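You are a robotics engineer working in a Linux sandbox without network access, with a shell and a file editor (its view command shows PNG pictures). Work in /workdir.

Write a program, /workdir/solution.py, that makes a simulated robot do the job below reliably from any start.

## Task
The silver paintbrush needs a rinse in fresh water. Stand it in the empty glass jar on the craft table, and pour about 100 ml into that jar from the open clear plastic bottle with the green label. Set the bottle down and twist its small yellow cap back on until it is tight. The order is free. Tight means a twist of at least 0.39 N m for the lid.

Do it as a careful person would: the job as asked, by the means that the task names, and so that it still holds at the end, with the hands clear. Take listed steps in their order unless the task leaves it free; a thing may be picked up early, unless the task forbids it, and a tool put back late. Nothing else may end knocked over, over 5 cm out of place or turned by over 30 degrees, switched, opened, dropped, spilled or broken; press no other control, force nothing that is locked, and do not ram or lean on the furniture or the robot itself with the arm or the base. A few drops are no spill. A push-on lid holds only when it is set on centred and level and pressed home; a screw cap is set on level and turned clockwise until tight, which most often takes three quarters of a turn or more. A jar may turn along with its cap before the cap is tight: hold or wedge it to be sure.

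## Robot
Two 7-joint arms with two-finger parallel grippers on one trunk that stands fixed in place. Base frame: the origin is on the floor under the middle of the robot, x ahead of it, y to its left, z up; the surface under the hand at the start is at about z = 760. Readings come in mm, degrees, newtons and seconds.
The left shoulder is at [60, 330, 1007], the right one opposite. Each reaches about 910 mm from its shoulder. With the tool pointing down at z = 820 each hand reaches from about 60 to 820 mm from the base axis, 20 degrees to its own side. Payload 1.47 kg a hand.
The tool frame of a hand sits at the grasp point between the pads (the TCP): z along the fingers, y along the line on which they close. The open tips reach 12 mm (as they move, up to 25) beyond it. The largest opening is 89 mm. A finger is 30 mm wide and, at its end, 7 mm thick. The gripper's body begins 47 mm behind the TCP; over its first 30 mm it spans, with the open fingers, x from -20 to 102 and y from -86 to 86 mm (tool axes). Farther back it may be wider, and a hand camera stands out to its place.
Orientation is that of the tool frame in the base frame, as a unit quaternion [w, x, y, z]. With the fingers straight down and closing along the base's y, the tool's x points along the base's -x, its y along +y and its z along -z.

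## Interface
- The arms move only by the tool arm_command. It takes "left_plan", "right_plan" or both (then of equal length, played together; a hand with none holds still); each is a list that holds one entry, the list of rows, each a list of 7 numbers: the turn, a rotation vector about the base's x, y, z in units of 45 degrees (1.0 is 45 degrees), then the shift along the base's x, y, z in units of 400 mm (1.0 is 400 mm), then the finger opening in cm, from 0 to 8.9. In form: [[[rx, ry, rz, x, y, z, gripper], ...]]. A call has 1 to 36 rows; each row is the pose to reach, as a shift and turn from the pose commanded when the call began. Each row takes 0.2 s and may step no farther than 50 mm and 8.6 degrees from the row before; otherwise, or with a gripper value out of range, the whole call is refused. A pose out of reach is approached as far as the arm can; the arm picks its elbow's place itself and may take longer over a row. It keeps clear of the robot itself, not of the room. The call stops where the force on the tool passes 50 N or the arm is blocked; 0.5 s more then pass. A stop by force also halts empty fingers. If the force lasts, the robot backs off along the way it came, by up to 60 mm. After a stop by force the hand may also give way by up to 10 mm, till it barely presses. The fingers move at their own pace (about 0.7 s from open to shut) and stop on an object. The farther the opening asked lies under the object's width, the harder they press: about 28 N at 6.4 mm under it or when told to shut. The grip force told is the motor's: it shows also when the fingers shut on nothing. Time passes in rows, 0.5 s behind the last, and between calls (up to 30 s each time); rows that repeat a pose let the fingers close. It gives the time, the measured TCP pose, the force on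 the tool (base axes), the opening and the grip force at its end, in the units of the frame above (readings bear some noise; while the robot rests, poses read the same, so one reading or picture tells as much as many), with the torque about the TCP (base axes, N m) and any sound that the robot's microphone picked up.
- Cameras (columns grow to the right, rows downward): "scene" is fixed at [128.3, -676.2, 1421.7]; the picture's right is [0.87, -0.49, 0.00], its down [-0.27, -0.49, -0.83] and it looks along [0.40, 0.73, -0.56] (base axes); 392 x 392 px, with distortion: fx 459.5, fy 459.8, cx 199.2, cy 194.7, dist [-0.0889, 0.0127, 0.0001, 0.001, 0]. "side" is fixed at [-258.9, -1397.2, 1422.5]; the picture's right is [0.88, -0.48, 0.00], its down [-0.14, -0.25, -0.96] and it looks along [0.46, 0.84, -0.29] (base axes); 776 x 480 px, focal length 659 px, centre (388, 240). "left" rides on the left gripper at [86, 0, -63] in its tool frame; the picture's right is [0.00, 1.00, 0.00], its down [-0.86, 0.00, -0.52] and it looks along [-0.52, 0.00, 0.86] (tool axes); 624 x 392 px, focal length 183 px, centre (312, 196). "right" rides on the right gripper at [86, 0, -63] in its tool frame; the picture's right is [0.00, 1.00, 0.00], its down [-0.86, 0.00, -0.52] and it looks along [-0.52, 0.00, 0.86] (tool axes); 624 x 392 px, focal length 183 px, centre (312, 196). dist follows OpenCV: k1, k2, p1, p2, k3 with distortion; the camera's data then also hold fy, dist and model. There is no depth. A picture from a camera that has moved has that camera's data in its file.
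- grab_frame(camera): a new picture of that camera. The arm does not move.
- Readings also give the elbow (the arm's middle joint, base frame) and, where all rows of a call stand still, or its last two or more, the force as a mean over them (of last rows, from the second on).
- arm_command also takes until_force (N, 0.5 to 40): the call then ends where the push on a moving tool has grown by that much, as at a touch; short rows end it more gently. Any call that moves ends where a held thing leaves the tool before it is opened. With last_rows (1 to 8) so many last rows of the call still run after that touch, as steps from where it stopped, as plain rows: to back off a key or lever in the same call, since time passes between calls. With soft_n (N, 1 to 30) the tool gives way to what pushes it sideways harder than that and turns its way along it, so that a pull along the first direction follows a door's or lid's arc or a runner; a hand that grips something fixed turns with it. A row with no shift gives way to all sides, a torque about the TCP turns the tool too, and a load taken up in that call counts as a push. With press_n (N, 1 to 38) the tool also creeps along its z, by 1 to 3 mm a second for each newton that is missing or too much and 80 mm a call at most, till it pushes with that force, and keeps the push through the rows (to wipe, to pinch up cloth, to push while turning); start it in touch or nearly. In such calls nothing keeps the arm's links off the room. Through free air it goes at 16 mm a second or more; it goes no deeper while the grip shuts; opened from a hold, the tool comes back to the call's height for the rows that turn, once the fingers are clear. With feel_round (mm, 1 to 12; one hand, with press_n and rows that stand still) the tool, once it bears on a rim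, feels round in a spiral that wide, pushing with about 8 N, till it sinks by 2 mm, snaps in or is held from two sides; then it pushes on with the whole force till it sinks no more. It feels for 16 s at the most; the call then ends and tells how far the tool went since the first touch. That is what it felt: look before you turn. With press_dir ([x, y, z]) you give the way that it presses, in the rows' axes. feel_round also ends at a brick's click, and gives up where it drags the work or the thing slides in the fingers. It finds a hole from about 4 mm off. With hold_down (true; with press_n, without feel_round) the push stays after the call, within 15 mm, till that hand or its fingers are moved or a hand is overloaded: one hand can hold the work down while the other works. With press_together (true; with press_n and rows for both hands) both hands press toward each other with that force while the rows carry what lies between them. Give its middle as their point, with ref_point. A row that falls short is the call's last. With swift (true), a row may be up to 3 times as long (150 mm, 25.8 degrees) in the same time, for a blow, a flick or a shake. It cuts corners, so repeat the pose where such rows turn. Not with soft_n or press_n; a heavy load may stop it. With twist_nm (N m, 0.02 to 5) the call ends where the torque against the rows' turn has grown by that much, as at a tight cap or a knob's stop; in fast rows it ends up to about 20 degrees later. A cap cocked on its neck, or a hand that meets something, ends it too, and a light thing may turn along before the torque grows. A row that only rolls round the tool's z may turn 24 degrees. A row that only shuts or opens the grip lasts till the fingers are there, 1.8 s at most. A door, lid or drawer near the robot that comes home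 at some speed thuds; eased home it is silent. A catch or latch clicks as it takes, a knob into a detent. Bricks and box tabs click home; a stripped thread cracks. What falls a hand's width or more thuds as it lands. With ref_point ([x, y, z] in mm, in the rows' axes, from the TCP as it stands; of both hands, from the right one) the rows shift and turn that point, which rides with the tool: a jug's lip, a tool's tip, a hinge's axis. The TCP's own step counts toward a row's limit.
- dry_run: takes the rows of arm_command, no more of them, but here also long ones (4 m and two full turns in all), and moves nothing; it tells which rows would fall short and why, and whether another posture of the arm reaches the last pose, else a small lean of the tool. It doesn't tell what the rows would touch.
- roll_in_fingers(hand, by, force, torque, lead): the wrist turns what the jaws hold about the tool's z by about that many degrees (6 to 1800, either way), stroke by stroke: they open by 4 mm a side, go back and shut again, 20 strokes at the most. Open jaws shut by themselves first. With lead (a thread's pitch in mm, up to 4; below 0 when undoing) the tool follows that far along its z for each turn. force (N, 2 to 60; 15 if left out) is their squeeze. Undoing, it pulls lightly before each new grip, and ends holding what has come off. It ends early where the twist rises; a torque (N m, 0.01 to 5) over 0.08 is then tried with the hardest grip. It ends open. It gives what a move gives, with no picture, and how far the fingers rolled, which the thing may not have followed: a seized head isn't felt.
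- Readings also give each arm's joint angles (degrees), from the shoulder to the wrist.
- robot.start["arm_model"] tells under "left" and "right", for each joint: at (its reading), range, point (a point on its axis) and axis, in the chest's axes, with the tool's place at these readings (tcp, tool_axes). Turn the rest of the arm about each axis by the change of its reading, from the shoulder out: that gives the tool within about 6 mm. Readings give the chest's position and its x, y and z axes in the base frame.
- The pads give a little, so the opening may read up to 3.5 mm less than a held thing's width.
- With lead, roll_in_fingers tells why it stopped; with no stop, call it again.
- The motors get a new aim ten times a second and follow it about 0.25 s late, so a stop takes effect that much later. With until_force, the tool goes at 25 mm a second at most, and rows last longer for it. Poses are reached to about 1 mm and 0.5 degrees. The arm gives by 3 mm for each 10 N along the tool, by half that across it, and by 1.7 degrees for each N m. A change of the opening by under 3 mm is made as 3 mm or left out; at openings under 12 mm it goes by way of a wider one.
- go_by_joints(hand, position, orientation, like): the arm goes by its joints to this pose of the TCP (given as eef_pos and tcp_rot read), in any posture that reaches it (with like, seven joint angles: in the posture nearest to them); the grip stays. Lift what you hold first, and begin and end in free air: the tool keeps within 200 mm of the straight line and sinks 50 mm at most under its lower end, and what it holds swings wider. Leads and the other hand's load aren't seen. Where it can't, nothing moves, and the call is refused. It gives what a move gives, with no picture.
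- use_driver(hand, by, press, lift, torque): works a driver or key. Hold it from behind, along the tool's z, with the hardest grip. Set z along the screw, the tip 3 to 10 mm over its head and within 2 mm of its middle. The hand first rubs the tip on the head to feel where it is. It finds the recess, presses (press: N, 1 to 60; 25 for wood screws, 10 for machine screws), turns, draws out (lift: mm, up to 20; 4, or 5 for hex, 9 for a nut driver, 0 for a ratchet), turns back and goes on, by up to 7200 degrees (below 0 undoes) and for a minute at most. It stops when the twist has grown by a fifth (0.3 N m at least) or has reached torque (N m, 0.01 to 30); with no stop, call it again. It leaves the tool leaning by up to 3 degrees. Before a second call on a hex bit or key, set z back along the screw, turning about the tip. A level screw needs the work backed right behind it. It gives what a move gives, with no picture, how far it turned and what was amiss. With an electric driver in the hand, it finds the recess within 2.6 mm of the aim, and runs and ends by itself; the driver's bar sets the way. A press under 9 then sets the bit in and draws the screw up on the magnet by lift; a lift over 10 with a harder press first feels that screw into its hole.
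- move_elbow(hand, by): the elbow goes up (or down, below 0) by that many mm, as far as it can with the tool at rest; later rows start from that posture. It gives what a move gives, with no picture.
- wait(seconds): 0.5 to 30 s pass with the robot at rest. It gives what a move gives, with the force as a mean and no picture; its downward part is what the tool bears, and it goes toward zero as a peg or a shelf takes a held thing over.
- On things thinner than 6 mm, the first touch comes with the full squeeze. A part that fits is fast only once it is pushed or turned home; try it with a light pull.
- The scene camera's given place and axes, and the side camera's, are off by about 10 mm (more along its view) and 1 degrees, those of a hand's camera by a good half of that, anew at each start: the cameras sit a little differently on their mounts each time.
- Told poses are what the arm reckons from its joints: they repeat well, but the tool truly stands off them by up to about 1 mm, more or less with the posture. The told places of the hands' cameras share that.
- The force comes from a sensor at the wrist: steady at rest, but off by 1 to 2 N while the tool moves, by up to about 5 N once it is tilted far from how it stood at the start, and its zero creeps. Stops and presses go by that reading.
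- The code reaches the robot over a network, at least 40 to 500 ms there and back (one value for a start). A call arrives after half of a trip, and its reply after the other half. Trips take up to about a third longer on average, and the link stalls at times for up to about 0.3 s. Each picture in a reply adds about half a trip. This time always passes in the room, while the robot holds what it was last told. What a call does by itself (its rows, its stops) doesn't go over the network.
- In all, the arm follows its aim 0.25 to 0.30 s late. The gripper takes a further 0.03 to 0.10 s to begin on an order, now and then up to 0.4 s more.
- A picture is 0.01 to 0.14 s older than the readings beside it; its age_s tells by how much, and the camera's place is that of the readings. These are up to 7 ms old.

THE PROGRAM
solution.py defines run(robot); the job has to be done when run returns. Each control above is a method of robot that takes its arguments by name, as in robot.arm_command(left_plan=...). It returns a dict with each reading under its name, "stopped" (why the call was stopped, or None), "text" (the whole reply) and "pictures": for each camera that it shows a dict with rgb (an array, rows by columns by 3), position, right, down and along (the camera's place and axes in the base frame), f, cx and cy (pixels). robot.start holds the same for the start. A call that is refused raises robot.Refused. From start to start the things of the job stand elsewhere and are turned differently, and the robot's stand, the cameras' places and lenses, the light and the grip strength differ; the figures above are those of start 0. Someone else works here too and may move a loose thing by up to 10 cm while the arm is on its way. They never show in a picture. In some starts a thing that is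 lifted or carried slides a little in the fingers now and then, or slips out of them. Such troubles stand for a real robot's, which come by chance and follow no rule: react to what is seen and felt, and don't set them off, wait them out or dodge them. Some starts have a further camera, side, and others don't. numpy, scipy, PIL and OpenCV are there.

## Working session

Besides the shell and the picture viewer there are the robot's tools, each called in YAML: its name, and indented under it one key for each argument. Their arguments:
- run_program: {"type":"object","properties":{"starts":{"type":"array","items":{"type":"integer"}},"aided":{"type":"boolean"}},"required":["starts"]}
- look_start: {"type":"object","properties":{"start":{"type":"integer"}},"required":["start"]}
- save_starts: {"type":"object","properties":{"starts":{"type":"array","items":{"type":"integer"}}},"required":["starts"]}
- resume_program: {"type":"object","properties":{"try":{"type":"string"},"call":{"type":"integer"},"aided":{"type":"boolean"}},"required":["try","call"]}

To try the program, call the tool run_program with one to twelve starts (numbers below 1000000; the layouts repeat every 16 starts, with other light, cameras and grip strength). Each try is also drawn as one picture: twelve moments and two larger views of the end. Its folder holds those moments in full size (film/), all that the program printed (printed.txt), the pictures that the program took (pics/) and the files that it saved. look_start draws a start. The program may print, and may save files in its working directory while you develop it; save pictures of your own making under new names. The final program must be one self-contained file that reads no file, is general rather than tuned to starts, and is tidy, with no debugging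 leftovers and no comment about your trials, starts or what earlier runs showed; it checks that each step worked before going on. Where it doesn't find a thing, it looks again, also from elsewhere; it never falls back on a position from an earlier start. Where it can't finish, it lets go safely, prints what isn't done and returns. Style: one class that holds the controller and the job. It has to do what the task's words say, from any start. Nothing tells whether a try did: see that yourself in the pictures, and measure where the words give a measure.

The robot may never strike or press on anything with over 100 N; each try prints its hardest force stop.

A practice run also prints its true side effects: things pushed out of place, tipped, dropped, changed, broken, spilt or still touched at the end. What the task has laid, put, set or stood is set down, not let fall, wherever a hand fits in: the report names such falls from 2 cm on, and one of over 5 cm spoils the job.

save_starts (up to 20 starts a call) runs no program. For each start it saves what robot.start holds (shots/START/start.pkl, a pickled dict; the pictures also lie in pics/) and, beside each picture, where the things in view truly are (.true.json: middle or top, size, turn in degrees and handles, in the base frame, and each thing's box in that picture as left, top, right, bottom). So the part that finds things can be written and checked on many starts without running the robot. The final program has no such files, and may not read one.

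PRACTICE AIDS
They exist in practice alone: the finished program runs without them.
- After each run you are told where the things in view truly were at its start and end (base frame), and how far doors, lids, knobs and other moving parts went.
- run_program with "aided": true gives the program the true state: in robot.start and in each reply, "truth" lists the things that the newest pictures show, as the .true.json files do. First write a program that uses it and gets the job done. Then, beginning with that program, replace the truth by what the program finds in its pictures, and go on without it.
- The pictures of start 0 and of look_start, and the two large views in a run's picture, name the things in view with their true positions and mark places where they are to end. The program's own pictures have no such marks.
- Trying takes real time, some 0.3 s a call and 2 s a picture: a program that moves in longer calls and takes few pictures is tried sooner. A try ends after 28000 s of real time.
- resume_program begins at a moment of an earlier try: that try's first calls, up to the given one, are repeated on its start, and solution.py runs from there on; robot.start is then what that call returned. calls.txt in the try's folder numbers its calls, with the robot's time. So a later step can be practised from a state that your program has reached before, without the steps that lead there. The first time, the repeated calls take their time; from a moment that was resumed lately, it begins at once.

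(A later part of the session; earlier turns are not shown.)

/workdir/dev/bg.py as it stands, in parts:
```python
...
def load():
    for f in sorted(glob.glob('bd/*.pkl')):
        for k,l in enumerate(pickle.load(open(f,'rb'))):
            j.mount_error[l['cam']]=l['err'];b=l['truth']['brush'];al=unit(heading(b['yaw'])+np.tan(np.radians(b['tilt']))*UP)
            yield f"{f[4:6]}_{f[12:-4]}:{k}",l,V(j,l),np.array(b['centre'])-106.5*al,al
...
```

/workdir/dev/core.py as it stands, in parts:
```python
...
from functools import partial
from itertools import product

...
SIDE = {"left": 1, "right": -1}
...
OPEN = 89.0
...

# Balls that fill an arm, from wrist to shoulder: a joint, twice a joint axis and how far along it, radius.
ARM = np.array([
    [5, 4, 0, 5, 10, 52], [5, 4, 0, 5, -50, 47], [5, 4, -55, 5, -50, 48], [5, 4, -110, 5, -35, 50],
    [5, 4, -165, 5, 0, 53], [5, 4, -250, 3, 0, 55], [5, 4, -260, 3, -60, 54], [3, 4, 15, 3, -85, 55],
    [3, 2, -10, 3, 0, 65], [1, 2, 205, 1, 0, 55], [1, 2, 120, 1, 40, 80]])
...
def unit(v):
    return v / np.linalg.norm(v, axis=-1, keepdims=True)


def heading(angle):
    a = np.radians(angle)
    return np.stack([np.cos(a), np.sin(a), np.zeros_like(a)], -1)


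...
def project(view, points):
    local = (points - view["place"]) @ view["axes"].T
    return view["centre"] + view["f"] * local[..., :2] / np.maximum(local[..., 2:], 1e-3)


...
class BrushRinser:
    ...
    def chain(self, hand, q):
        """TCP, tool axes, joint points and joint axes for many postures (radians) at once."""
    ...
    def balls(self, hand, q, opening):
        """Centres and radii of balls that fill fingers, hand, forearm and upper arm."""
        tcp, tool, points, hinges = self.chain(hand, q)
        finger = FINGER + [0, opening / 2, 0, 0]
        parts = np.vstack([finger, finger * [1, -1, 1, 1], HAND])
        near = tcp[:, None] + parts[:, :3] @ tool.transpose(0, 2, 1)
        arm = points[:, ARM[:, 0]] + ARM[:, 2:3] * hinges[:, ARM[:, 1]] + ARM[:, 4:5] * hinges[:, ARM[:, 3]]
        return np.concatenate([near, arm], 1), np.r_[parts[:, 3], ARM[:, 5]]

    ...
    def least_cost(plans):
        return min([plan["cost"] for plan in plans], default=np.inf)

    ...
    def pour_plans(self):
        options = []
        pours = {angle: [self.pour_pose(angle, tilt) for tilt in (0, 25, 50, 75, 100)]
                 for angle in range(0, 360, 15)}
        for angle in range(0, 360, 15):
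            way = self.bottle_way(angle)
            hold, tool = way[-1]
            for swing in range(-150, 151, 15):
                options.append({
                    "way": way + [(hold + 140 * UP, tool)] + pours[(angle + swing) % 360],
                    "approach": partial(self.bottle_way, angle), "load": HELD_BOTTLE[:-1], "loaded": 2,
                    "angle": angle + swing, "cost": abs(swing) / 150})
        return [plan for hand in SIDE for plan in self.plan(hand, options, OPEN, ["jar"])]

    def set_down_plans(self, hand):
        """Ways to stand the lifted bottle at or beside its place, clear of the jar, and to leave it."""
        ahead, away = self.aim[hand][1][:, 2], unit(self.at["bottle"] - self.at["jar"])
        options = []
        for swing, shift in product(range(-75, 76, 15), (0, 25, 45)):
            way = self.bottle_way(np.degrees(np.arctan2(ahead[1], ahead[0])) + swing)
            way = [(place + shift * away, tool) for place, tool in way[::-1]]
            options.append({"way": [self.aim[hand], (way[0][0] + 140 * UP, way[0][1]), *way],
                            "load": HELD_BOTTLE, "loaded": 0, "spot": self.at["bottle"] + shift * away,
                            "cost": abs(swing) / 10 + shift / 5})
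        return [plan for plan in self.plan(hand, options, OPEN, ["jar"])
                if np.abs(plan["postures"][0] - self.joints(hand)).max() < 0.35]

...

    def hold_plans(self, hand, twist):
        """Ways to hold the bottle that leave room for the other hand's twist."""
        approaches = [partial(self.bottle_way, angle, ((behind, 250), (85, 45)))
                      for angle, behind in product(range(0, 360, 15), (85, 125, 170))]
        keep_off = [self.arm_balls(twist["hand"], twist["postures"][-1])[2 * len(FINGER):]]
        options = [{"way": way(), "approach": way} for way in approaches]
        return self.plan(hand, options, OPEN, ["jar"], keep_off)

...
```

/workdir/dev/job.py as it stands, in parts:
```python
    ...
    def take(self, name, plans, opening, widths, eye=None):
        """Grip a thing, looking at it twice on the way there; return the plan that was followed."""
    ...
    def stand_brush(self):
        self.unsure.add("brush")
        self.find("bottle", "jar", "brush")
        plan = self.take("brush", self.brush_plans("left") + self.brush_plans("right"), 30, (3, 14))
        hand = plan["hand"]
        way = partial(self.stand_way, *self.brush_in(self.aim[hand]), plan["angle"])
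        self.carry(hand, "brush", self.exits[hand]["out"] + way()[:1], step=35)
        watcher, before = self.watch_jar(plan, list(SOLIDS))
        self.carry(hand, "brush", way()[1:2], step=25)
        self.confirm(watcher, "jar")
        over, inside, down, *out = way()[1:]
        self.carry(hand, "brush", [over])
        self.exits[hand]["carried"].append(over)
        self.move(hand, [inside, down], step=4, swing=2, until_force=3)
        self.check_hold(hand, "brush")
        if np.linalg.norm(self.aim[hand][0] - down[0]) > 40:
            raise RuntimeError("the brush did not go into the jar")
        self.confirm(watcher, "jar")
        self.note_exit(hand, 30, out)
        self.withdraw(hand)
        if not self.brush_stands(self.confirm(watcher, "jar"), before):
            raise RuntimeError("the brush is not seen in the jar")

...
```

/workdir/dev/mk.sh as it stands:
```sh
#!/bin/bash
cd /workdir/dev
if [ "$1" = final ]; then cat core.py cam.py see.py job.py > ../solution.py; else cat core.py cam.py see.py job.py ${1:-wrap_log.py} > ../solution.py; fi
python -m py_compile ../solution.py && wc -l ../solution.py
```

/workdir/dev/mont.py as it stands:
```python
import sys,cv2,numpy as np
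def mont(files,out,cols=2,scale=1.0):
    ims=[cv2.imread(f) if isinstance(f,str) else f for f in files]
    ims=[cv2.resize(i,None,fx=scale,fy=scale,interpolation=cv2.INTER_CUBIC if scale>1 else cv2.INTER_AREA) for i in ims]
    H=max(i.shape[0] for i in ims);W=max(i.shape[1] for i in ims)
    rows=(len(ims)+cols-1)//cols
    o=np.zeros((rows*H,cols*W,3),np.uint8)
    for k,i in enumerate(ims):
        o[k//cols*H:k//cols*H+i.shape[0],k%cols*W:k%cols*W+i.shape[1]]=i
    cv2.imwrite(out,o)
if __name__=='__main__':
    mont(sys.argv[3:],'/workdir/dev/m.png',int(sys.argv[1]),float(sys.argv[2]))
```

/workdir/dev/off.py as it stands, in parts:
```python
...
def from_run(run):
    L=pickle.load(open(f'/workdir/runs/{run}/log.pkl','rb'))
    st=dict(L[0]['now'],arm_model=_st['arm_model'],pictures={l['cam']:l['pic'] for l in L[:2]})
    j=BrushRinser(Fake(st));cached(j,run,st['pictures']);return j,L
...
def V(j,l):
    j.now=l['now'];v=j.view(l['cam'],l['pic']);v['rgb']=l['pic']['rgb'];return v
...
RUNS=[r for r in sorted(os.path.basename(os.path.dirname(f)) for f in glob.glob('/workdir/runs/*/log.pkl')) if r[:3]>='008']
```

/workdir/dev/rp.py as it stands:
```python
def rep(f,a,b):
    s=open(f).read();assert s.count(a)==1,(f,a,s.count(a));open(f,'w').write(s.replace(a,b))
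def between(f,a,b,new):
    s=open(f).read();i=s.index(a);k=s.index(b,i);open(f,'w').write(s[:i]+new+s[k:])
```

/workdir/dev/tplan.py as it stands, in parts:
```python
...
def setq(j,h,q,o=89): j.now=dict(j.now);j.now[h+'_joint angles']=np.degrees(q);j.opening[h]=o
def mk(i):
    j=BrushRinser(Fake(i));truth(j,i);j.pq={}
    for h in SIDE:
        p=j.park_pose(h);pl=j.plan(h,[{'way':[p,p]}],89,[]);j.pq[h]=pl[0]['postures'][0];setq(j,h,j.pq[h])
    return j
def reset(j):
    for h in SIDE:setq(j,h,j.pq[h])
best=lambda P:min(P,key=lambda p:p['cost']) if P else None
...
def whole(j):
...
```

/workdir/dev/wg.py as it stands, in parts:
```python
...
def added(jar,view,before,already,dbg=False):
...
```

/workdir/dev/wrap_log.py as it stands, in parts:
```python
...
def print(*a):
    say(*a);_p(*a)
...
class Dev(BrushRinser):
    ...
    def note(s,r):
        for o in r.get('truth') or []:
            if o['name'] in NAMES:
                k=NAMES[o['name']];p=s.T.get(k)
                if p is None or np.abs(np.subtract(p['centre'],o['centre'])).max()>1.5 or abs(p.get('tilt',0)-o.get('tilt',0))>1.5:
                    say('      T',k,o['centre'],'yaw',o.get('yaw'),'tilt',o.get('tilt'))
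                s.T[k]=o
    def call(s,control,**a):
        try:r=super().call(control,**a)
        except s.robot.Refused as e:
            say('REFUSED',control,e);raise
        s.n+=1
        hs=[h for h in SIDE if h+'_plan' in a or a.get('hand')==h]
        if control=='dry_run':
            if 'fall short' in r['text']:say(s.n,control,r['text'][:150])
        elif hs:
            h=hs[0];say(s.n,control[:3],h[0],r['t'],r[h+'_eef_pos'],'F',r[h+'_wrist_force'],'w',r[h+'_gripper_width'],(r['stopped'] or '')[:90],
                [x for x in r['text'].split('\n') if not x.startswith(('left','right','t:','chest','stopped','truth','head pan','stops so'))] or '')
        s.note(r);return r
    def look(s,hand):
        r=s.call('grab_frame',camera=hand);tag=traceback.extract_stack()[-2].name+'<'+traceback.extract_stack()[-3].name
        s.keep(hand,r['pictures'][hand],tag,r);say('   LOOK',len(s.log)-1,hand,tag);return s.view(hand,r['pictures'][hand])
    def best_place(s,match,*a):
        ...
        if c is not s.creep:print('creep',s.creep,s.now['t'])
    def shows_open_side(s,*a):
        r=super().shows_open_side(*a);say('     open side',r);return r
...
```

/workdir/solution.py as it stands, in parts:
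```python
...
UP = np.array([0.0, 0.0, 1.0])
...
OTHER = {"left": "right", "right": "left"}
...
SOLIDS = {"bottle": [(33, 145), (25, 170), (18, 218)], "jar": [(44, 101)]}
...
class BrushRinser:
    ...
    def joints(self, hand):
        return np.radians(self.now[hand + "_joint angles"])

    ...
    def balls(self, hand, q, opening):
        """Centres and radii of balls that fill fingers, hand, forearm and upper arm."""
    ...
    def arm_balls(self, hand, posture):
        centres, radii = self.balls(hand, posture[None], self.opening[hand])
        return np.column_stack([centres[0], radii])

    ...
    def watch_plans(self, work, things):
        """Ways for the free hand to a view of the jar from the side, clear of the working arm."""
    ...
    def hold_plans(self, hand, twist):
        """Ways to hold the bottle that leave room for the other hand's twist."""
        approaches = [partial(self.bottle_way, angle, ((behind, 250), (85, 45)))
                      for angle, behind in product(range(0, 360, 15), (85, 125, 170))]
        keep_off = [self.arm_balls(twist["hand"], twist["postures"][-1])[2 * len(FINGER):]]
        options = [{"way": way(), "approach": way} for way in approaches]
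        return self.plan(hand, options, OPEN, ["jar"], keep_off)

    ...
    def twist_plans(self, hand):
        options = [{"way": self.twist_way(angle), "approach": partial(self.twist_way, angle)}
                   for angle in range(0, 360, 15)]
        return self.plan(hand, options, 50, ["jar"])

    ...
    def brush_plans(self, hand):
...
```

```bash
cd /workdir/dev; cat > tq.py <<'E'
import os,sys,pickle
os.environ['SRC']='../runs/021_start43/solution.py'
import tplan as O
del os.environ['SRC']
import importlib.util
sp=importlib.util.spec_from_file_location('N','tplan.py');N=importlib.util.module_from_spec(sp);sp.loader.exec_module(N)
import numpy as np
from scipy.spatial.distance import cdist
def why(n,j,p,things,tag):
    h=p['hand'];n.now=j.now;n.opening=j.opening
    c,r=n.balls(h,p['postures'],89);out=np.hypot(c[...,0],c[...,1]);height=c[...,2]-760
    clutter=np.interp(out,[480,540,600,760,800],[5,15,22,28,65])
    G={'table':(height-r-clutter),'far':np.where(height+r>440,780,880)-out-r}
    G['table'][:,:8]=999
    for name in things:
        o=np.linalg.norm(c[...,:2]-n.at[name][:2],axis=-1)
        G[name]=np.min([np.hypot(np.maximum(o-R,0),np.maximum(c[...,2]-760-top,0))-r for R,top in N.SOLIDS[name]],0)
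    for nm,RB in(('trunk',N.TRUNK),('other',n.arm_balls(N.OTHER[h],n.joints(N.OTHER[h])))):
        G[nm]=np.stack([(cdist(c[:,k],RB[:,:3])-RB[:,3]).min(1)-r[k] for k in range(len(r))],1);G[nm][:,-2:]=999
    print('  ',tag,h,*[f"{k}:{g.min():.0f}@{np.unravel_index(g.argmin(),g.shape)[0]},{np.unravel_index(g.argmin(),g.shape)[1]-20}" for k,g in G.items()])
for i in map(int,sys.argv[1:]):
    j=O.mk(i);n=N.mk(i);print(i,j.at['jar'],j.at['bottle'])
    for h in O.SIDE:
        t=j.twist_plans(h)[:1]
        if not t:continue
        why(n,j,t[0],['jar'],'twist')
        H=j.hold_plans(O.OTHER[h],t[0])
        for p in H[:3]:why(n,j,p,['jar'],'hold')
    B=j.brush_plans('left')+j.brush_plans('right');b=O.best(B);why(n,j,b,['bottle'],'brush')
    O.setq(j,b['hand'],b['postures'][6],0)
    for p in j.watch_plans(b,list(O.SOLIDS))[:2]:why(n,j,p,['jar','bottle'],'watch')
E
python tq.py 0 2 9 10
```

```text
0 [ 324. -156.  760.] [421. -47. 760.]
   twist left table:-16@1,9 far:154@0,5 jar:124@2,-16 trunk:146@2,7 other:182@2,6
   hold right table:17@2,-3 far:123@0,-4 jar:17@2,-13 trunk:149@2,8 other:273@2,-16
   hold right table:20@2,-3 far:139@0,-4 jar:19@2,-11 trunk:148@2,8 other:265@2,-16
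   hold right table:20@2,-3 far:162@0,6 jar:19@2,-11 trunk:148@2,8 other:265@2,-16
   twist right table:272@2,-2 far:286@0,-3 jar:127@2,-16 trunk:155@2,8 other:222@2,-2
   hold left table:9@2,5 far:111@0,8 jar:61@2,-20 trunk:168@2,8 other:374@2,6
   hold left table:-25@2,5 far:-33@0,6 jar:74@2,-20 trunk:168@2,8 other:418@2,-2
   hold left table:-27@2,5 far:22@0,6 jar:74@2,-20 trunk:168@2,8 other:418@2,-2
   brush right table:48@3,-2 far:96@4,-4 bottle:33@9,-17 trunk:100@11,0 other:43@10,-4
   watch left table:23@1,5 far:118@0,7 jar:73@1,6 bottle:57@1,-15 trunk:84@1,0 other:21@0,6
   watch left table:-136@1,5 far:190@1,7 jar:79@1,-15 bottle:26@0,6 trunk:102@1,1 other:63@0,-16
2 [322. -28. 760.] [332. 218. 760.]
   twist left table:44@0,9 far:168@1,5 jar:194@2,-15 trunk:27@1,7 other:460@2,7
   hold right table:20@2,-3 far:179@0,0 jar:36@2,1 trunk:151@2,8 other:192@2,8
   hold right table:20@2,-3 far:143@0,0 jar:36@2,1 trunk:151@2,8 other:193@2,8
   hold right table:20@2,-3 far:218@0,0 jar:4@2,1 trunk:152@2,8 other:226@2,-16
   twist right table:256@0,10 far:314@0,-3 jar:186@2,-16 trunk:123@2,8 other:40@2,4
   hold left table:-8@2,5 far:-55@0,6 jar:173@1,9 trunk:107@2,0 other:632@2,-20
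   hold left table:-9@2,5 far:6@0,6 jar:172@1,9 trunk:107@2,0 other:632@2,-20
   hold left table:4@2,5 far:6@0,6 jar:166@2,-20 trunk:43@2,0 other:622@2,-20
   brush right table:48@3,-2 far:102@4,-4 bottle:127@10,-17 trunk:74@11,0 other:12@11,-4
   watch left table:-17@1,9 far:104@0,5 jar:78@1,-19 bottle:49@1,-8 trunk:141@0,7 other:75@0,-3
   watch left table:-17@1,9 far:116@0,5 jar:78@1,-19 bottle:49@1,-8 trunk:175@1,8 other:75@0,-3
9 [257. -64. 760.] [555. -40. 760.]
   twist left table:14@2,9 far:7@1,5 jar:231@2,-20 trunk:158@2,7 other:299@0,-2
   hold right table:9@2,-3 far:109@0,6 jar:158@2,1 trunk:148@2,8 other:366@2,-13
   hold right table:9@2,-3 far:172@0,6 jar:150@2,1 trunk:144@2,7 other:366@2,-13
   hold right table:9@2,-3 far:154@0,0 jar:161@1,-13 trunk:153@2,8 other:366@2,-13
   twist right table:262@2,-10 far:153@0,-3 jar:243@2,-2 trunk:154@0,8 other:324@2,-2
   hold left table:8@2,-3 far:64@0,6 jar:180@2,-17 trunk:167@2,8 other:420@2,6
   hold left table:-138@2,6 far:8@0,5 jar:180@2,-17 trunk:172@2,8 other:417@2,7
   hold left table:8@2,-3 far:99@0,6 jar:180@2,-17 trunk:167@2,8 other:420@2,6
   brush left table:-57@9,6 far:-55@4,5 bottle:-35@7,6 trunk:172@3,8 other:232@6,-15
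   watch right table:58@1,1 far:161@0,6 jar:79@1,-19 bottle:219@1,-3 trunk:126@1,-2 other:94@0,-19
   watch right table:60@1,-12 far:112@0,6 jar:79@1,-15 bottle:44@1,-2 trunk:151@1,8 other:40@0,-2
10 [ 367. -314.  760.] [241. -31. 760.]
   twist left table:-8@2,9 far:323@1,8 jar:252@2,5 trunk:132@2,6 other:105@1,6
   hold right table:20@2,-3 far:125@0,5 jar:-20@2,2 trunk:149@2,8 other:150@2,-20
   hold right table:20@2,-3 far:214@0,6 jar:15@2,3 trunk:149@2,8 other:141@2,-20
   hold right table:20@2,-3 far:175@0,1 jar:9@2,3 trunk:148@2,8 other:141@2,-20
   twist right table:253@2,10 far:208@2,7 jar:240@2,-16 trunk:154@2,8 other:86@2,-17
   hold left table:-26@2,5 far:134@0,8 jar:139@2,6 trunk:169@2,8 other:370@2,6
   hold left table:-34@2,5 far:162@0,8 jar:110@2,6 trunk:169@2,8 other:341@0,-16
   hold left table:-29@2,5 far:26@0,6 jar:109@2,6 trunk:169@2,8 other:359@2,6
   brush right table:48@3,-2 far:104@4,-4 bottle:96@10,0 trunk:151@3,8 other:246@10,0
   watch left table:34@0,9 far:177@1,8 jar:248@1,6 bottle:216@1,-17 trunk:172@1,8 other:83@0,-17
   watch left table:81@1,5 far:-7@0,6 jar:165@1,-19 bottle:262@1,-19 trunk:168@1,8 other:88@0,-17
```

```bash
cd /workdir/dev; python - <<'E'
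import pickle,numpy as np
np.set_printoptions(precision=2,suppress=True)
for i in (0,5):
  s=pickle.load(open(f'/workdir/shots/{i}/start.pkl','rb'))
  for h in('left','right'):
    m=s['arm_model'][h];P=np.array(m['point']);H=np.array(m['axis'])
    print(h,m['at'],m['range'])
    print(' a3.(P3-S)',H[2]@(P[2]-P[1]),' a5.(W-E)',H[4]@(P[5]-P[3]),'a7.(tcp-P7)',H[6]@(m['tcp']-P[6]),'(a4 x a3).(E-P3)',np.cross(H[3],H[2])@(P[3]-P[2]),'(a4xa5).(W-E)',np.cross(H[3],H[4])@(P[5]-P[3]),'(a6xa7).(P7-W)',np.cross(H[5],H[6])@(P[6]-P[5]),'a1',H[0])
E
```

```text
left [35.32, -9.54, 1.66, 90.43, 0.31, 99.11, -143.0] [[-175.0, 175.0], [-116.0, 118.0], [-175.0, 175.0], [-3.0, 181.0], [-175.0, 175.0], [-95.0, 178.0], [-175.0, 175.0]]
 a3.(P3-S) -292.95908  a5.(W-E) -342.51501 a7.(tcp-P7) -149.80004 (a4 x a3).(E-P3) -52.487213630000035 (a4xa5).(W-E) 77.55620670199995 (a6xa7).(P7-W) 75.95602161999997 a1 [ 0.  0. -1.]
right [70.54, -25.7, -27.51, 97.98, -12.04, 104.96, -137.54] [[-175.0, 175.0], [-116.0, 118.0], [-175.0, 175.0], [-3.0, 181.0], [-175.0, 175.0], [-95.0, 178.0], [-175.0, 175.0]]
 a3.(P3-S) 292.98897  a5.(W-E) 342.45320999999996 a7.(tcp-P7) 149.80111000000002 (a4 x a3).(E-P3) 52.48451910599999 (a4xa5).(W-E) -77.47100538600003 (a6xa7).(P7-W) -76.042585029 a1 [0. 0. 1.]
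left [35.61, -10.02, 2.26, 96.2, 0.41, 93.77, -142.13] [[-175.0, 175.0], [-116.0, 118.0], [-175.0, 175.0], [-3.0, 181.0], [-175.0, 175.0], [-95.0, 178.0], [-175.0, 175.0]]
 a3.(P3-S) -292.97737  a5.(W-E) -342.42096 a7.(tcp-P7) -149.80007 (a4 x a3).(E-P3) -52.54434869600001 (a4xa5).(W-E) 77.507796314 (a6xa7).(P7-W) 76.10881305900003 a1 [ 0.  0. -1.]
right [67.73, -39.66, -27.02, 120.72, -16.93, 95.44, -135.35] [[-175.0, 175.0], [-116.0, 118.0], [-175.0, 175.0], [-3.0, 181.0], [-175.0, 175.0], [-95.0, 178.0], [-175.0, 175.0]]
 a3.(P3-S) 293.04336  a5.(W-E) 342.46222 a7.(tcp-P7) 149.80009 (a4 x a3).(E-P3) 52.536157842000016 (a4xa5).(W-E) -77.52498376699997 (a6xa7).(P7-W) -76.02503797899998 a1 [0. 0. 1.]
```

```bash
cd /workdir/dev; cat > fd.py <<'E'
from off import *
import sys
ims=[]
def model(j,h,q,sg):
    _,_,P,H=j.chain(h,q[None]);P,H=P[0],H[0].copy()
    H[::2]*=-1 if h=='left' else 1
    H[1::2]*=sg
    return np.array([[*P[k]+a*H[m]+b*H[n],r] for k,m,a,n,b,r in ARM]),P,H
cands=[]
for run in [r for r in RUNS if r[:3]>='018']:
    j,L=from_run(run)
    for i,l in enumerate(L):
        if l['cam']!='right' or l['tag'] not in('confirm<watch_jar','confirm<take'):continue
        j.now=l['now'];pic=l['pic'];told=np.array([pic['right'],pic['down'],pic['along']])
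        v=dict(place=np.array(pic['position']),axes=told,f=pic['f'],centre=np.array([312,196.]))
        B,P,H=model(j,'left',j.joints('left'),1);u=project(v,B[:9,:3])
        ok=np.all((u>[20,20])&(u<[600,300]))
        d=np.linalg.norm(P[5]-v['place']);side=abs(unit(P[5]-v['place'])@H[5])
        if ok and side<0.5:cands.append((d,run,i))
cands.sort();seen=set()
for d,run,i in cands:
    if run in seen:continue
    seen.add(run);j,L=from_run(run);v=V(j,L[i])
    B,P,H=model(j,'left',j.joints('left'),1)
    u=project(v,B[:,:3]);c=(u.min(0)+u.max(0))/2;hh=np.ptp(u,axis=0).max()/2*1.6;size=600;s=size/2/hh
    M=np.array([[s,0,size/2-s*c[0]],[0,s,size/2-s*c[1]]])
    im=cv2.warpAffine(np.ascontiguousarray(v['rgb'][...,::-1]),M,(size,size),flags=cv2.INTER_CUBIC)
    T=lambda x:project(v,x)@M[:,:2].T+M[:,2]
    for b in B:
        d=unit(b[:3]-v['place']);a=unit(np.cross(d,UP));e=np.cross(d,a);t=np.arange(0,6.3,0.15)[:,None]
        cv2.polylines(im,[np.int32(T(b[:3]+b[3]*(np.cos(t)*a+np.sin(t)*e)))],True,(0,0,255),1)
    ims.append(im)
    if len(ims)==4:break
mont(ims,'m.png',2,1)
E
python fd.py
```

```text
(no output)
```

View /workdir/dev/m.png

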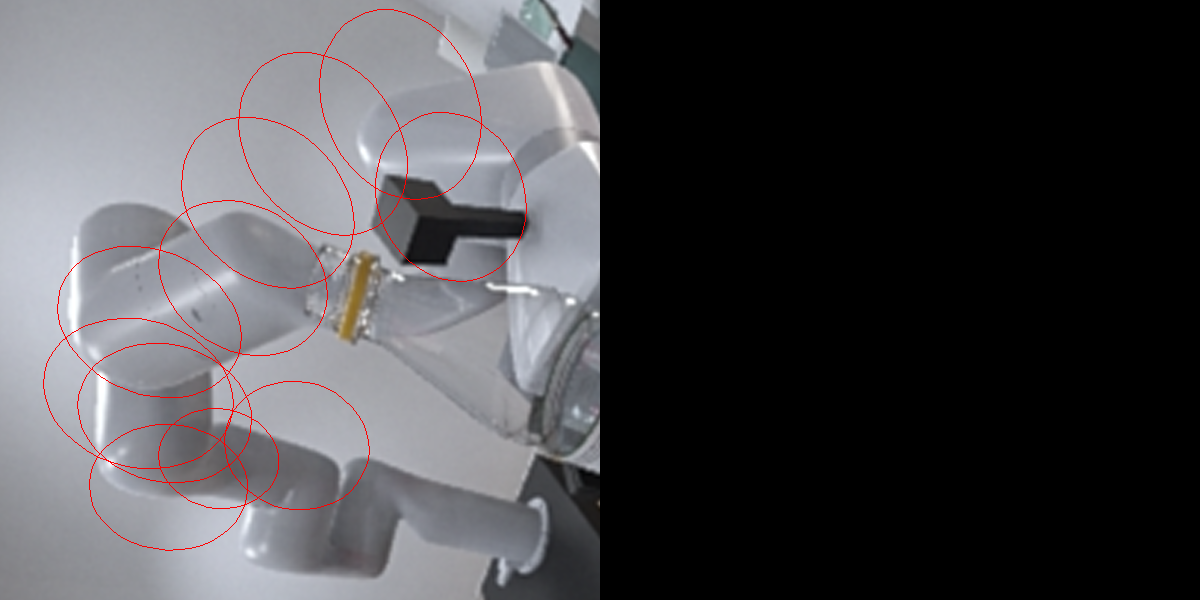

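```bash
cd /workdir/dev; sed -i "s/j.joints('left'),1)/j.joints('left'),-1)/; s/side<0.5/side<0.9/" fd.py; python fd.py; python - <<'E'
from rp import *
rep('core.py','''        arm = points[:, ARM[:, 0]] + ARM[:, 2:3] * hinges[:, ARM[:, 1]] + ARM[:, 4:5] * hinges[:, ARM[:, 3]]
''','''        offsets = ARM[:, 2:3] * hinges[:, ARM[:, 1]] + ARM[:, 4:5] * hinges[:, ARM[:, 3]]
        arm = points[:, ARM[:, 0]] - SIDE[hand] * offsets
''')
rep('core.py','''# Balls that fill an arm, from wrist to shoulder: a joint, twice a joint axis and how far along it, radius.
''','''# Balls that fill the right arm from wrist to shoulder; the left arm is its mirror image.
# Each has a joint to start from, twice a joint axis with the way along it, and a radius.
''')
E
(python tplan.py 0 > a0.txt & python tplan.py 1 > a1.txt; wait; sort -n a0.txt a1.txt)
```

```text
0 POUR r253/2.7 W l614/8.3 | CAP 2 r1621/0.8[0] HOLD l27/0.8 TW r95/0.6 | BRUSH r1690/1.1 W l226/10.1 17
1 POUR r237/2.7 W l539/8.5 | CAP 2 r1484/0.9[0] HOLD l24/0.8 TW r76/0.6 | BRUSH r1088/1.3 W l3/14.3 14
2 POUR r146/3.1 W l494/8.4 | CAP 2 l908/2.7[0] HOLD r10/0.9 TW l68/0.5 | BRUSH r1899/1.0 W l220/8.8 16
3 POUR r182/3.3 W NONE | CAP 2 l1828/0.8[0] HOLD r4/1.2 TW l74/0.4 | BRUSH r1772/1.1 W l13/13.3 16
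4 POUR r237/2.6 W l487/8.7 | CAP 2 l635/4.3[12] HOLD r12/0.9 TW l93/0.6 | BRUSH r1110/1.2 W l133/10.7 13
5 POUR r73/3.4 W l313/8.8 | CAP 2 l1607/0.8[0] HOLD r17/0.9 TW l77/0.4 | BRUSH r1591/1.1 W l10/13.3 15
6 POUR r184/2.7 W l465/8.6 | CAP 2 l1346/1.6[0] HOLD r12/0.8 TW l75/0.5 | BRUSH r1623/1.1 W l90/10.5 15
7 POUR r227/2.7 W l618/8.3 | CAP 2 l1364/0.8[0] HOLD r6/0.8 TW l86/0.7 | BRUSH r1145/1.3 W l27/11.2 13
8 POUR r152/3.2 W l384/8.7 | CAP 1 l782/0.9[0] HOLD r19/0.9 TW l72/0.7 | BRUSH r1817/1.1 W l54/12.8 14
9 POUR l227/2.9 W r486/8.5 | CAP 2 r1243/0.9[0] HOLD l19/1.2 TW r59/0.7 | BRUSH l116/3.5 W r277/8.8 11
10 POUR r189/2.8 W l560/8.7 | CAP 2 l1547/0.6[0] HOLD r9/2.4 TW l91/0.5 | BRUSH r1905/1.2 W l15/13.3 17
11 POUR r252/2.8 W l476/8.4 | CAP 1 r480/1.2[0] HOLD l11/1.0 TW r76/0.5 | BRUSH r746/2.2 W l219/8.7 11
12 POUR r147/3.3 W l57/10.8 | CAP 2 r1234/1.0[0] HOLD l21/0.9 TW r64/0.6 | BRUSH r668/2.3 W l174/10.6 12
13 POUR r187/2.7 W l543/8.6 | CAP 2 l1638/0.7[0] HOLD r9/0.9 TW l93/0.5 | BRUSH r1107/1.2 W l121/10.7 13
14 POUR r210/2.6 W l448/8.9 | CAP 2 l310/5.4[24] HOLD r13/0.9 TW l83/0.7 | BRUSH r1720/1.1 W l24/12.6 15
15 POUR l236/2.8 W r597/8.3 | CAP 2 r571/1.7[0] HOLD l7/0.9 TW r77/0.5 | BRUSH l631/2.5 W r302/8.6 13
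```

View /workdir/dev/m.png

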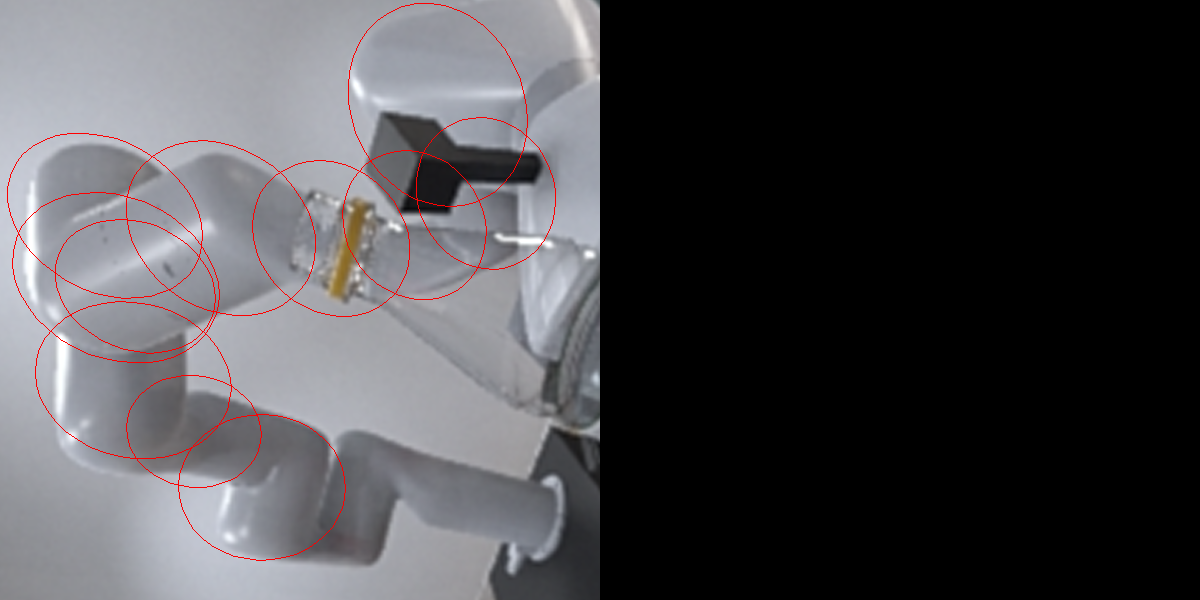

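```bash
cd /workdir/dev; python - <<'E'
from rp import *
rep('core.py','''    def hold_plans(self''','''    def watchable(self, plans, things):
        """The best few of the plans at the jar that the other hand can watch, with that cost added."""
        kinds = {}
        for plan in sorted(plans, key=lambda plan: plan["cost"]):
            kinds.setdefault((plan["hand"], plan["angle"] % 360), plan)
        rated = (dict(plan, cost=plan["cost"] + self.least_cost(self.watch_plans(plan, things)))
                 for plan in list(kinds.values())[:12])
        return list(islice((plan for plan in rated if plan["cost"] < np.inf), 4))

    def hold_plans(self''')
rep('core.py','from itertools import product','from itertools import islice, product')
rep('core.py','''        return [plan for hand in SIDE for plan in self.plan(hand, options, OPEN, ["jar"])]
''','''        plans = [plan for hand in SIDE for plan in self.plan(hand, options, OPEN, ["jar"])]
        return self.watchable(plans, ["jar"])
''')
rep('job.py','''        plan = self.take("brush", self.brush_plans("left") + self.brush_plans("right"), 30, (3, 14))
''','''        plans = self.watchable(self.brush_plans("left") + self.brush_plans("right"), list(SOLIDS))
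        plan = self.take("brush", plans, 30, (3, 14))
''')
rep('tplan.py',"B=j.brush_plans('left')+j.brush_plans('right');","B=j.watchable(j.brush_plans('left')+j.brush_plans('right'),list(SOLIDS));")
E
(python tplan.py 0 > a0.txt & python tplan.py 1 > a1.txt; wait; sort -n a0.txt a1.txt)
```

```text
0 POUR r4/11.0 W l630/8.3 | CAP 2 r1621/0.8[0] HOLD l27/0.8 TW r95/0.6 | BRUSH r4/11.3 W l226/10.1 30
1 POUR r4/11.2 W l595/8.4 | CAP 2 r1484/0.9[0] HOLD l24/0.8 TW r76/0.6 | BRUSH r4/11.2 W l108/9.8 28
2 POUR r4/11.4 W l478/8.3 | CAP 2 l908/2.7[0] HOLD r10/0.9 TW l68/0.5 | BRUSH r4/9.8 W l220/8.8 30
3 POUR r4/12.2 W l335/8.6 | CAP 2 l1828/0.8[0] HOLD r4/1.2 TW l74/0.4 | BRUSH r4/12.1 W l100/11.0 31
4 POUR r4/11.3 W l487/8.7 | CAP 2 l635/4.3[12] HOLD r12/0.9 TW l93/0.6 | BRUSH r4/10.4 W l104/9.2 27
5 POUR r4/12.2 W l313/8.8 | CAP 2 l1607/0.8[0] HOLD r17/0.9 TW l77/0.4 | BRUSH r4/11.9 W l133/10.8 30
6 POUR r4/11.3 W l465/8.6 | CAP 2 l1346/1.6[0] HOLD r12/0.8 TW l75/0.5 | BRUSH r4/10.4 W l73/9.2 29
7 POUR r4/11.1 W l618/8.3 | CAP 2 l1364/0.8[0] HOLD r6/0.8 TW l86/0.7 | BRUSH r4/10.5 W l133/9.2 28
8 POUR r4/11.9 W l384/8.7 | CAP 1 l782/0.9[0] HOLD r19/0.9 TW l72/0.7 | BRUSH r4/13.6 W l19/12.6 29
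9 POUR l4/11.4 W r486/8.5 | CAP 2 r1243/0.9[0] HOLD l19/1.2 TW r59/0.7 | BRUSH l4/12.3 W r277/8.8 27
10 POUR r4/11.4 W l527/8.6 | CAP 2 l1547/0.6[0] HOLD r9/2.4 TW l91/0.5 | BRUSH r4/10.6 W l37/9.4 30
11 POUR l4/11.2 W r592/8.3 | CAP 1 r480/1.2[0] HOLD l11/1.0 TW r76/0.5 | BRUSH r4/10.9 W l219/8.7 27
12 POUR r4/12.4 W l471/8.8 | CAP 2 r1234/1.0[0] HOLD l21/0.9 TW r64/0.6 | BRUSH r4/11.9 W l224/9.6 26
13 POUR r4/11.3 W l497/8.6 | CAP 2 l1638/0.7[0] HOLD r9/0.9 TW l93/0.5 | BRUSH r4/10.4 W l53/9.2 27
14 POUR r4/11.3 W l475/8.6 | CAP 2 l310/5.4[24] HOLD r13/0.9 TW l83/0.7 | BRUSH r4/10.4 W l54/9.3 30
15 POUR l4/11.1 W r597/8.3 | CAP 2 r571/1.7[0] HOLD l7/0.9 TW r77/0.5 | BRUSH l4/11.1 W r302/8.6 29
```

```bash
cd /workdir/dev; cat > tr.py <<'E'
from tplan import *
rng=np.random.default_rng(int(sys.argv[1]))
for i in range(int(sys.argv[1]),16,2):
    j=mk(i);p=best(j.pour_plans());h=p['hand'];jar=j.at['jar'].copy();res=[]
    for a in range(0,360,45):
        j.at['jar']=jar+95*heading(a)
        if j.at['jar'][0]<215 or np.linalg.norm(j.at['jar']-j.at['bottle'])<40:res.append('-');continue
        setq(j,h,p['postures'][3],0);j.aim[h]=p['way'][3]
        S=j.set_down_plans(h)
        if S:
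            s=S[0];sw=np.degrees(Rotation.from_matrix(s['way'][1][1]@s['way'][0][1].T).as_rotvec()[2]);res.append(f"{sw:.0f},{np.linalg.norm(s['spot']-j.at['bottle']):.0f}/{s['cost']:.1f}")
        else:res.append('NONE')
    reset(j);print(i,h[0],*res,flush=True)
    for k in range(2):
        while True:
            j.at['jar']=jar+rng.uniform(60,100)*heading(rng.uniform(0,360))
            if 215<j.at['jar'][0]<440 and min(np.linalg.norm(j.at['jar']-j.at[n]) for n in('bottle','cap'))>95:break
        print(i,'   ',j.at['jar'][:2],*whole(j),flush=True)
E
(timeout 570 python tr.py 0 > a0.txt & timeout 570 python tr.py 1 > a1.txt; wait; sort -s -n -k1,1 a0.txt a1.txt)
```

```text
0 r 15,25/12.2 NONE 15,0/5.7 0,0/0.2 0,0/0.2 0,0/0.2 0,0/0.2 0,0/0.2
0     [313. -71.] POUR l4/11.6 W r457/8.5 | CAP 2 r1487/0.8[0] HOLD l21/2.9 TW r95/0.6 | BRUSH r4/9.8 W l261/8.7
0     [ 385. -150.] POUR l4/11.3 W r338/8.4 | CAP 1 r817/0.8[0] HOLD l26/0.8 TW r95/0.6 | BRUSH r4/10.8 W l137/9.6
1 r 15,0/3.2 0,0/3.8 0,0/0.3 0,0/0.3 0,0/0.3 0,0/0.3 0,0/0.7 15,0/3.2
1     [ 418. -252.] POUR l4/11.3 W r209/8.4 | CAP 2 r1484/0.9[0] HOLD l24/0.8 TW r76/0.6 | BRUSH r4/10.9 W l150/9.5
1     [ 403. -248.] POUR l4/11.4 W r183/8.5 | CAP 2 r1484/0.9[0] HOLD l24/0.8 TW r76/0.6 | BRUSH r4/10.9 W l166/9.5
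2 r 15,0/5.1 15,0/2.8 0,0/2.5 0,0/0.3 0,0/0.3 0,0/0.3 0,0/0.3 0,0/1.1
2     [401. -76.] POUR r4/11.9 W l556/8.5 | CAP 2 l1035/2.7[0] HOLD r7/2.8 TW l68/0.7 | BRUSH r4/9.8 W l224/8.8
2     [ 311. -112.] POUR r4/11.4 W l549/8.5 | CAP 2 l1035/2.7[0] HOLD r15/0.9 TW l68/0.5 | BRUSH r4/9.8 W l208/8.8
3 r 0,0/0.3 15,0/3.4 15,0/3.9 0,0/0.3 0,0/0.3 0,0/0.3 0,0/0.3 0,0/0.3
3     [ 336. -351.] POUR r4/11.3 W l487/8.6 | CAP 2 l1828/0.8[0] HOLD r5/1.0 TW l74/0.4 | BRUSH r4/10.4 W l205/9.3
3     [ 322. -335.] POUR r4/11.2 W l513/8.6 | CAP 2 l1828/0.8[0] HOLD r4/1.0 TW l74/0.4 | BRUSH r4/10.4 W l56/9.3
4 r 15,0/2.5 0,0/1.9 0,0/0.2 0,0/0.2 - 0,0/0.2 0,0/0.2 0,0/0.9
4     [ 381. -349.] POUR r4/11.9 W l363/8.7 | CAP 2 l635/4.3[12] HOLD r16/1.2 TW l93/0.6 | BRUSH r4/12.4 W l103/11.2
4     [ 399. -315.] POUR r4/11.8 W l416/8.5 | CAP 2 l635/4.3[12] HOLD r12/1.7 TW l93/0.6 | BRUSH r4/11.3 W l77/10.1
5 r 0,0/0.3 0,0/0.3 0,0/0.4 0,0/0.3 0,0/0.3 0,0/0.3 0,0/0.3 0,0/0.3
5     [ 438. -406.] POUR r4/12.2 W l380/8.8 | CAP 2 l1607/0.8[0] HOLD r20/0.9 TW l77/0.4 | BRUSH r4/12.1 W l60/10.9
5     [ 269. -441.] POUR r4/11.9 W l329/8.8 | CAP 2 l1607/0.8[0] HOLD r17/0.9 TW l77/0.4 | BRUSH r4/12.0 W l121/10.8
6 r 0,0/0.7 15,0/2.2 0,0/0.3 - - - 0,0/0.3 0,0/0.3
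6     [ 356. -320.] POUR r4/11.3 W l488/8.6 | CAP 2 l1346/1.6[0] HOLD r8/1.2 TW l75/0.5 | BRUSH r4/10.4 W l34/9.3
6     [ 304. -260.] POUR r4/11.1 W l578/8.5 | CAP 2 l1346/1.6[0] HOLD r8/0.9 TW l75/0.5 | BRUSH r4/10.0 W l260/8.9
7 r 0,0/2.4 0,25/10.4 15,0/6.6 0,0/0.2 0,0/0.2 0,0/0.2 0,0/0.2 15,0/2.8
7     [ 368. -269.] POUR r4/11.2 W l543/8.5 | CAP 2 l1364/0.8[0] HOLD r6/2.9 TW l86/0.6 | BRUSH r4/10.5 W l52/9.2
7     [ 281. -177.] POUR r4/11.1 W l598/8.3 | CAP 2 l1364/0.8[0] HOLD r14/0.8 TW l86/0.6 | BRUSH r4/10.2 W l348/8.9
8 r 0,0/0.3 0,0/0.3 0,0/0.3 0,0/0.3 0,0/0.3 0,0/0.3 0,0/0.3 0,0/0.3
8     [ 268. -346.] POUR r4/12.8 W l332/8.7 | CAP 1 l782/0.9[0] HOLD r19/0.9 TW l72/0.7 | BRUSH r4/11.8 W l162/10.7
8     [ 295. -288.] POUR r4/12.3 W l438/8.5 | CAP 1 l782/0.9[0] HOLD r19/0.9 TW l72/0.7 | BRUSH r4/12.5 W l17/11.4
9 l 0,0/0.5 0,0/0.5 0,0/0.5 - - - 0,0/0.5 0,0/0.5
9     [252.   4.] POUR r4/11.4 W l509/8.5 | CAP 2 r1235/0.9[0] HOLD l18/1.2 TW r59/0.7 | BRUSH l4/12.3 W r319/8.8
9     [240.  24.] POUR r4/11.4 W l473/8.5 | CAP 2 r1227/0.9[0] HOLD l18/1.2 TW r59/0.7 | BRUSH l4/12.4 W r305/8.8
10 r 15,0/2.9 -60,0/8.4 15,0/3.0 0,0/0.3 0,0/0.3 0,0/0.3 0,0/0.3 0,0/0.3
10     [ 410. -271.] POUR l4/11.7 W r213/8.6 | CAP 2 l1547/0.6[0] HOLD r7/3.1 TW l91/0.6 | BRUSH l4/11.5 W r84/10.3
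10     [ 315. -383.] POUR r4/11.4 W l435/8.6 | CAP 2 l1547/0.6[0] HOLD r15/0.8 TW l91/0.5 | BRUSH r4/10.6 W l219/9.4
11 l -0,0/1.5 -0,0/1.5 -0,0/1.5 -0,0/1.5 -0,0/1.5 -0,0/1.5 -0,0/1.5 -0,0/1.5
11     [305. -51.] POUR r4/11.2 W l570/8.4 | CAP 1 r776/0.9[0] HOLD l18/1.0 TW r60/0.6 | BRUSH r4/10.9 W l309/8.7
11     [335. -38.] POUR r4/11.1 W l579/8.3 | CAP 1 r736/0.9[0] HOLD l17/1.0 TW r60/0.6 | BRUSH r4/10.8 W l276/8.6
12 r -45,0/6.0 -60,0/9.3 0,0/1.6 0,0/1.6 0,0/1.6 0,0/1.6 0,0/1.6 0,0/2.6
12     [ 367. -266.] POUR l4/11.4 W r156/8.5 | CAP 2 r1234/1.0[0] HOLD l21/0.9 TW r64/0.6 | BRUSH r4/12.7 W l178/10.4
12     [ 379. -393.] POUR r4/11.7 W l357/8.8 | CAP 2 r1234/1.0[0] HOLD l21/0.9 TW r64/0.6 | BRUSH r4/11.7 W l197/9.4
13 r 15,0/5.3 15,0/5.9 0,0/0.3 0,0/0.3 0,0/0.3 0,0/0.3 0,0/0.3 0,0/1.6
13     [ 407. -364.] POUR r4/11.9 W l363/8.6 | CAP 2 l1638/0.7[0] HOLD r12/3.3 TW l93/0.5 | BRUSH r4/12.6 W l98/11.4
13     [ 273. -333.] POUR r4/11.2 W l489/8.6 | CAP 2 l1638/0.7[0] HOLD r17/0.8 TW l93/0.5 | BRUSH r4/10.3 W l76/9.1
14 r 30,0/4.8 30,0/4.6 0,0/0.8 0,0/0.3 0,0/0.3 0,0/0.3 0,0/0.3 0,0/0.6
14     [ 253. -284.] POUR r4/11.3 W l494/8.5 | CAP 2 l310/5.4[24] HOLD r15/0.8 TW l83/0.7 | BRUSH r4/10.3 W l151/9.2
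14     [ 308. -404.] POUR r4/11.4 W l347/8.6 | CAP 2 l310/5.4[24] HOLD r19/0.8 TW l83/0.7 | BRUSH r4/12.3 W l18/11.1
15 l -0,0/1.1 -0,0/1.1 -0,0/1.1 -0,0/1.1 -0,0/1.1 -0,0/1.1 -0,0/1.1 -0,0/1.1
15     [378.   4.] POUR l4/11.1 W r566/8.3 | CAP 2 r1220/1.0[0] HOLD l20/0.9 TW r61/0.7 | BRUSH l4/11.1 W r211/8.7
15     [234.  66.] POUR r4/11.4 W l489/8.5 | CAP 2 r1209/1.0[0] HOLD l21/0.9 TW r61/0.7 | BRUSH l4/11.4 W r323/8.8
```

```bash
cd /workdir/dev; python - <<'E'
from rp import *
rep('core.py','product(range(-75, 76, 15), (0, 25, 45))','product(range(-75, 76, 15), (0, 25, 45, 80))')
for f in('wrap_log.py','wrap_mid.py'):
    rep(f,"        s.note(r);return r\n","        for x in r['text'].split('\\n'):\n            if 'leant' in x or 'blocked' in x:print('CONTACT',s.n,x[:100])\n        s.note(r);return r\n")
    rep(f,"    def shows_open_side","    def set_down_plans(s,h):\n        P=super().set_down_plans(h);w=P and P[0]['way']\n        if not P or np.abs(w[0][1]-w[1][1]).max()>0.05 or np.linalg.norm(P[0]['spot']-s.at['bottle'])>1:print('set down',P and (round(P[0]['cost'],1),P[0]['spot'],round(np.degrees(Rotation.from_matrix(w[1][1]@w[0][1].T).as_rotvec()[2]))),s.unsure)\n        return P\n    def shows_open_side")
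E
./mk.sh; grep -h "^[0-9]* arm\|^[0-9]* go_\|^[0-9]* rol" ../runs/01[6-9]*/out.txt ../runs/02*/out.txt | grep -o "\['.*" | sed 's/[0-9.]\+/N/g' | sort | uniq -c | sort -rn | head -20
```

```text
1316 ../solution.py
    527 ['hardest press of base, trunk or arm so far: N N']
     38 ['fingers rolled: N', 'strokes: N']
     14 ['the right forearm leant on something, up to N N', 'hardest press of base, trunk or arm so far: N N']
      6 ['the right forearm leant on something, up to N N']
      4 ['hardest press of base, trunk or arm so far: N N', 'fingers rolled: N', 'strokes: N']
      2 ['the right tool went since the first touch: [N, -N, -N]']
      2 ['the right tool went since the first touch: [-N, -N, N]']
      2 ['the right tool went since the first touch: [-N, -N, -N]']
      2 ['the left tool went since the first touch: [N, -N, -N]']
      2 ['the left tool went since the first touch: [-N, -N, N]']
      1 ['the left tool went since the first touch: [-N, N, -N]']
      1 ['the left tool went since the first touch: [-N, -N, -N]']
      1 ['heard: thud']
```

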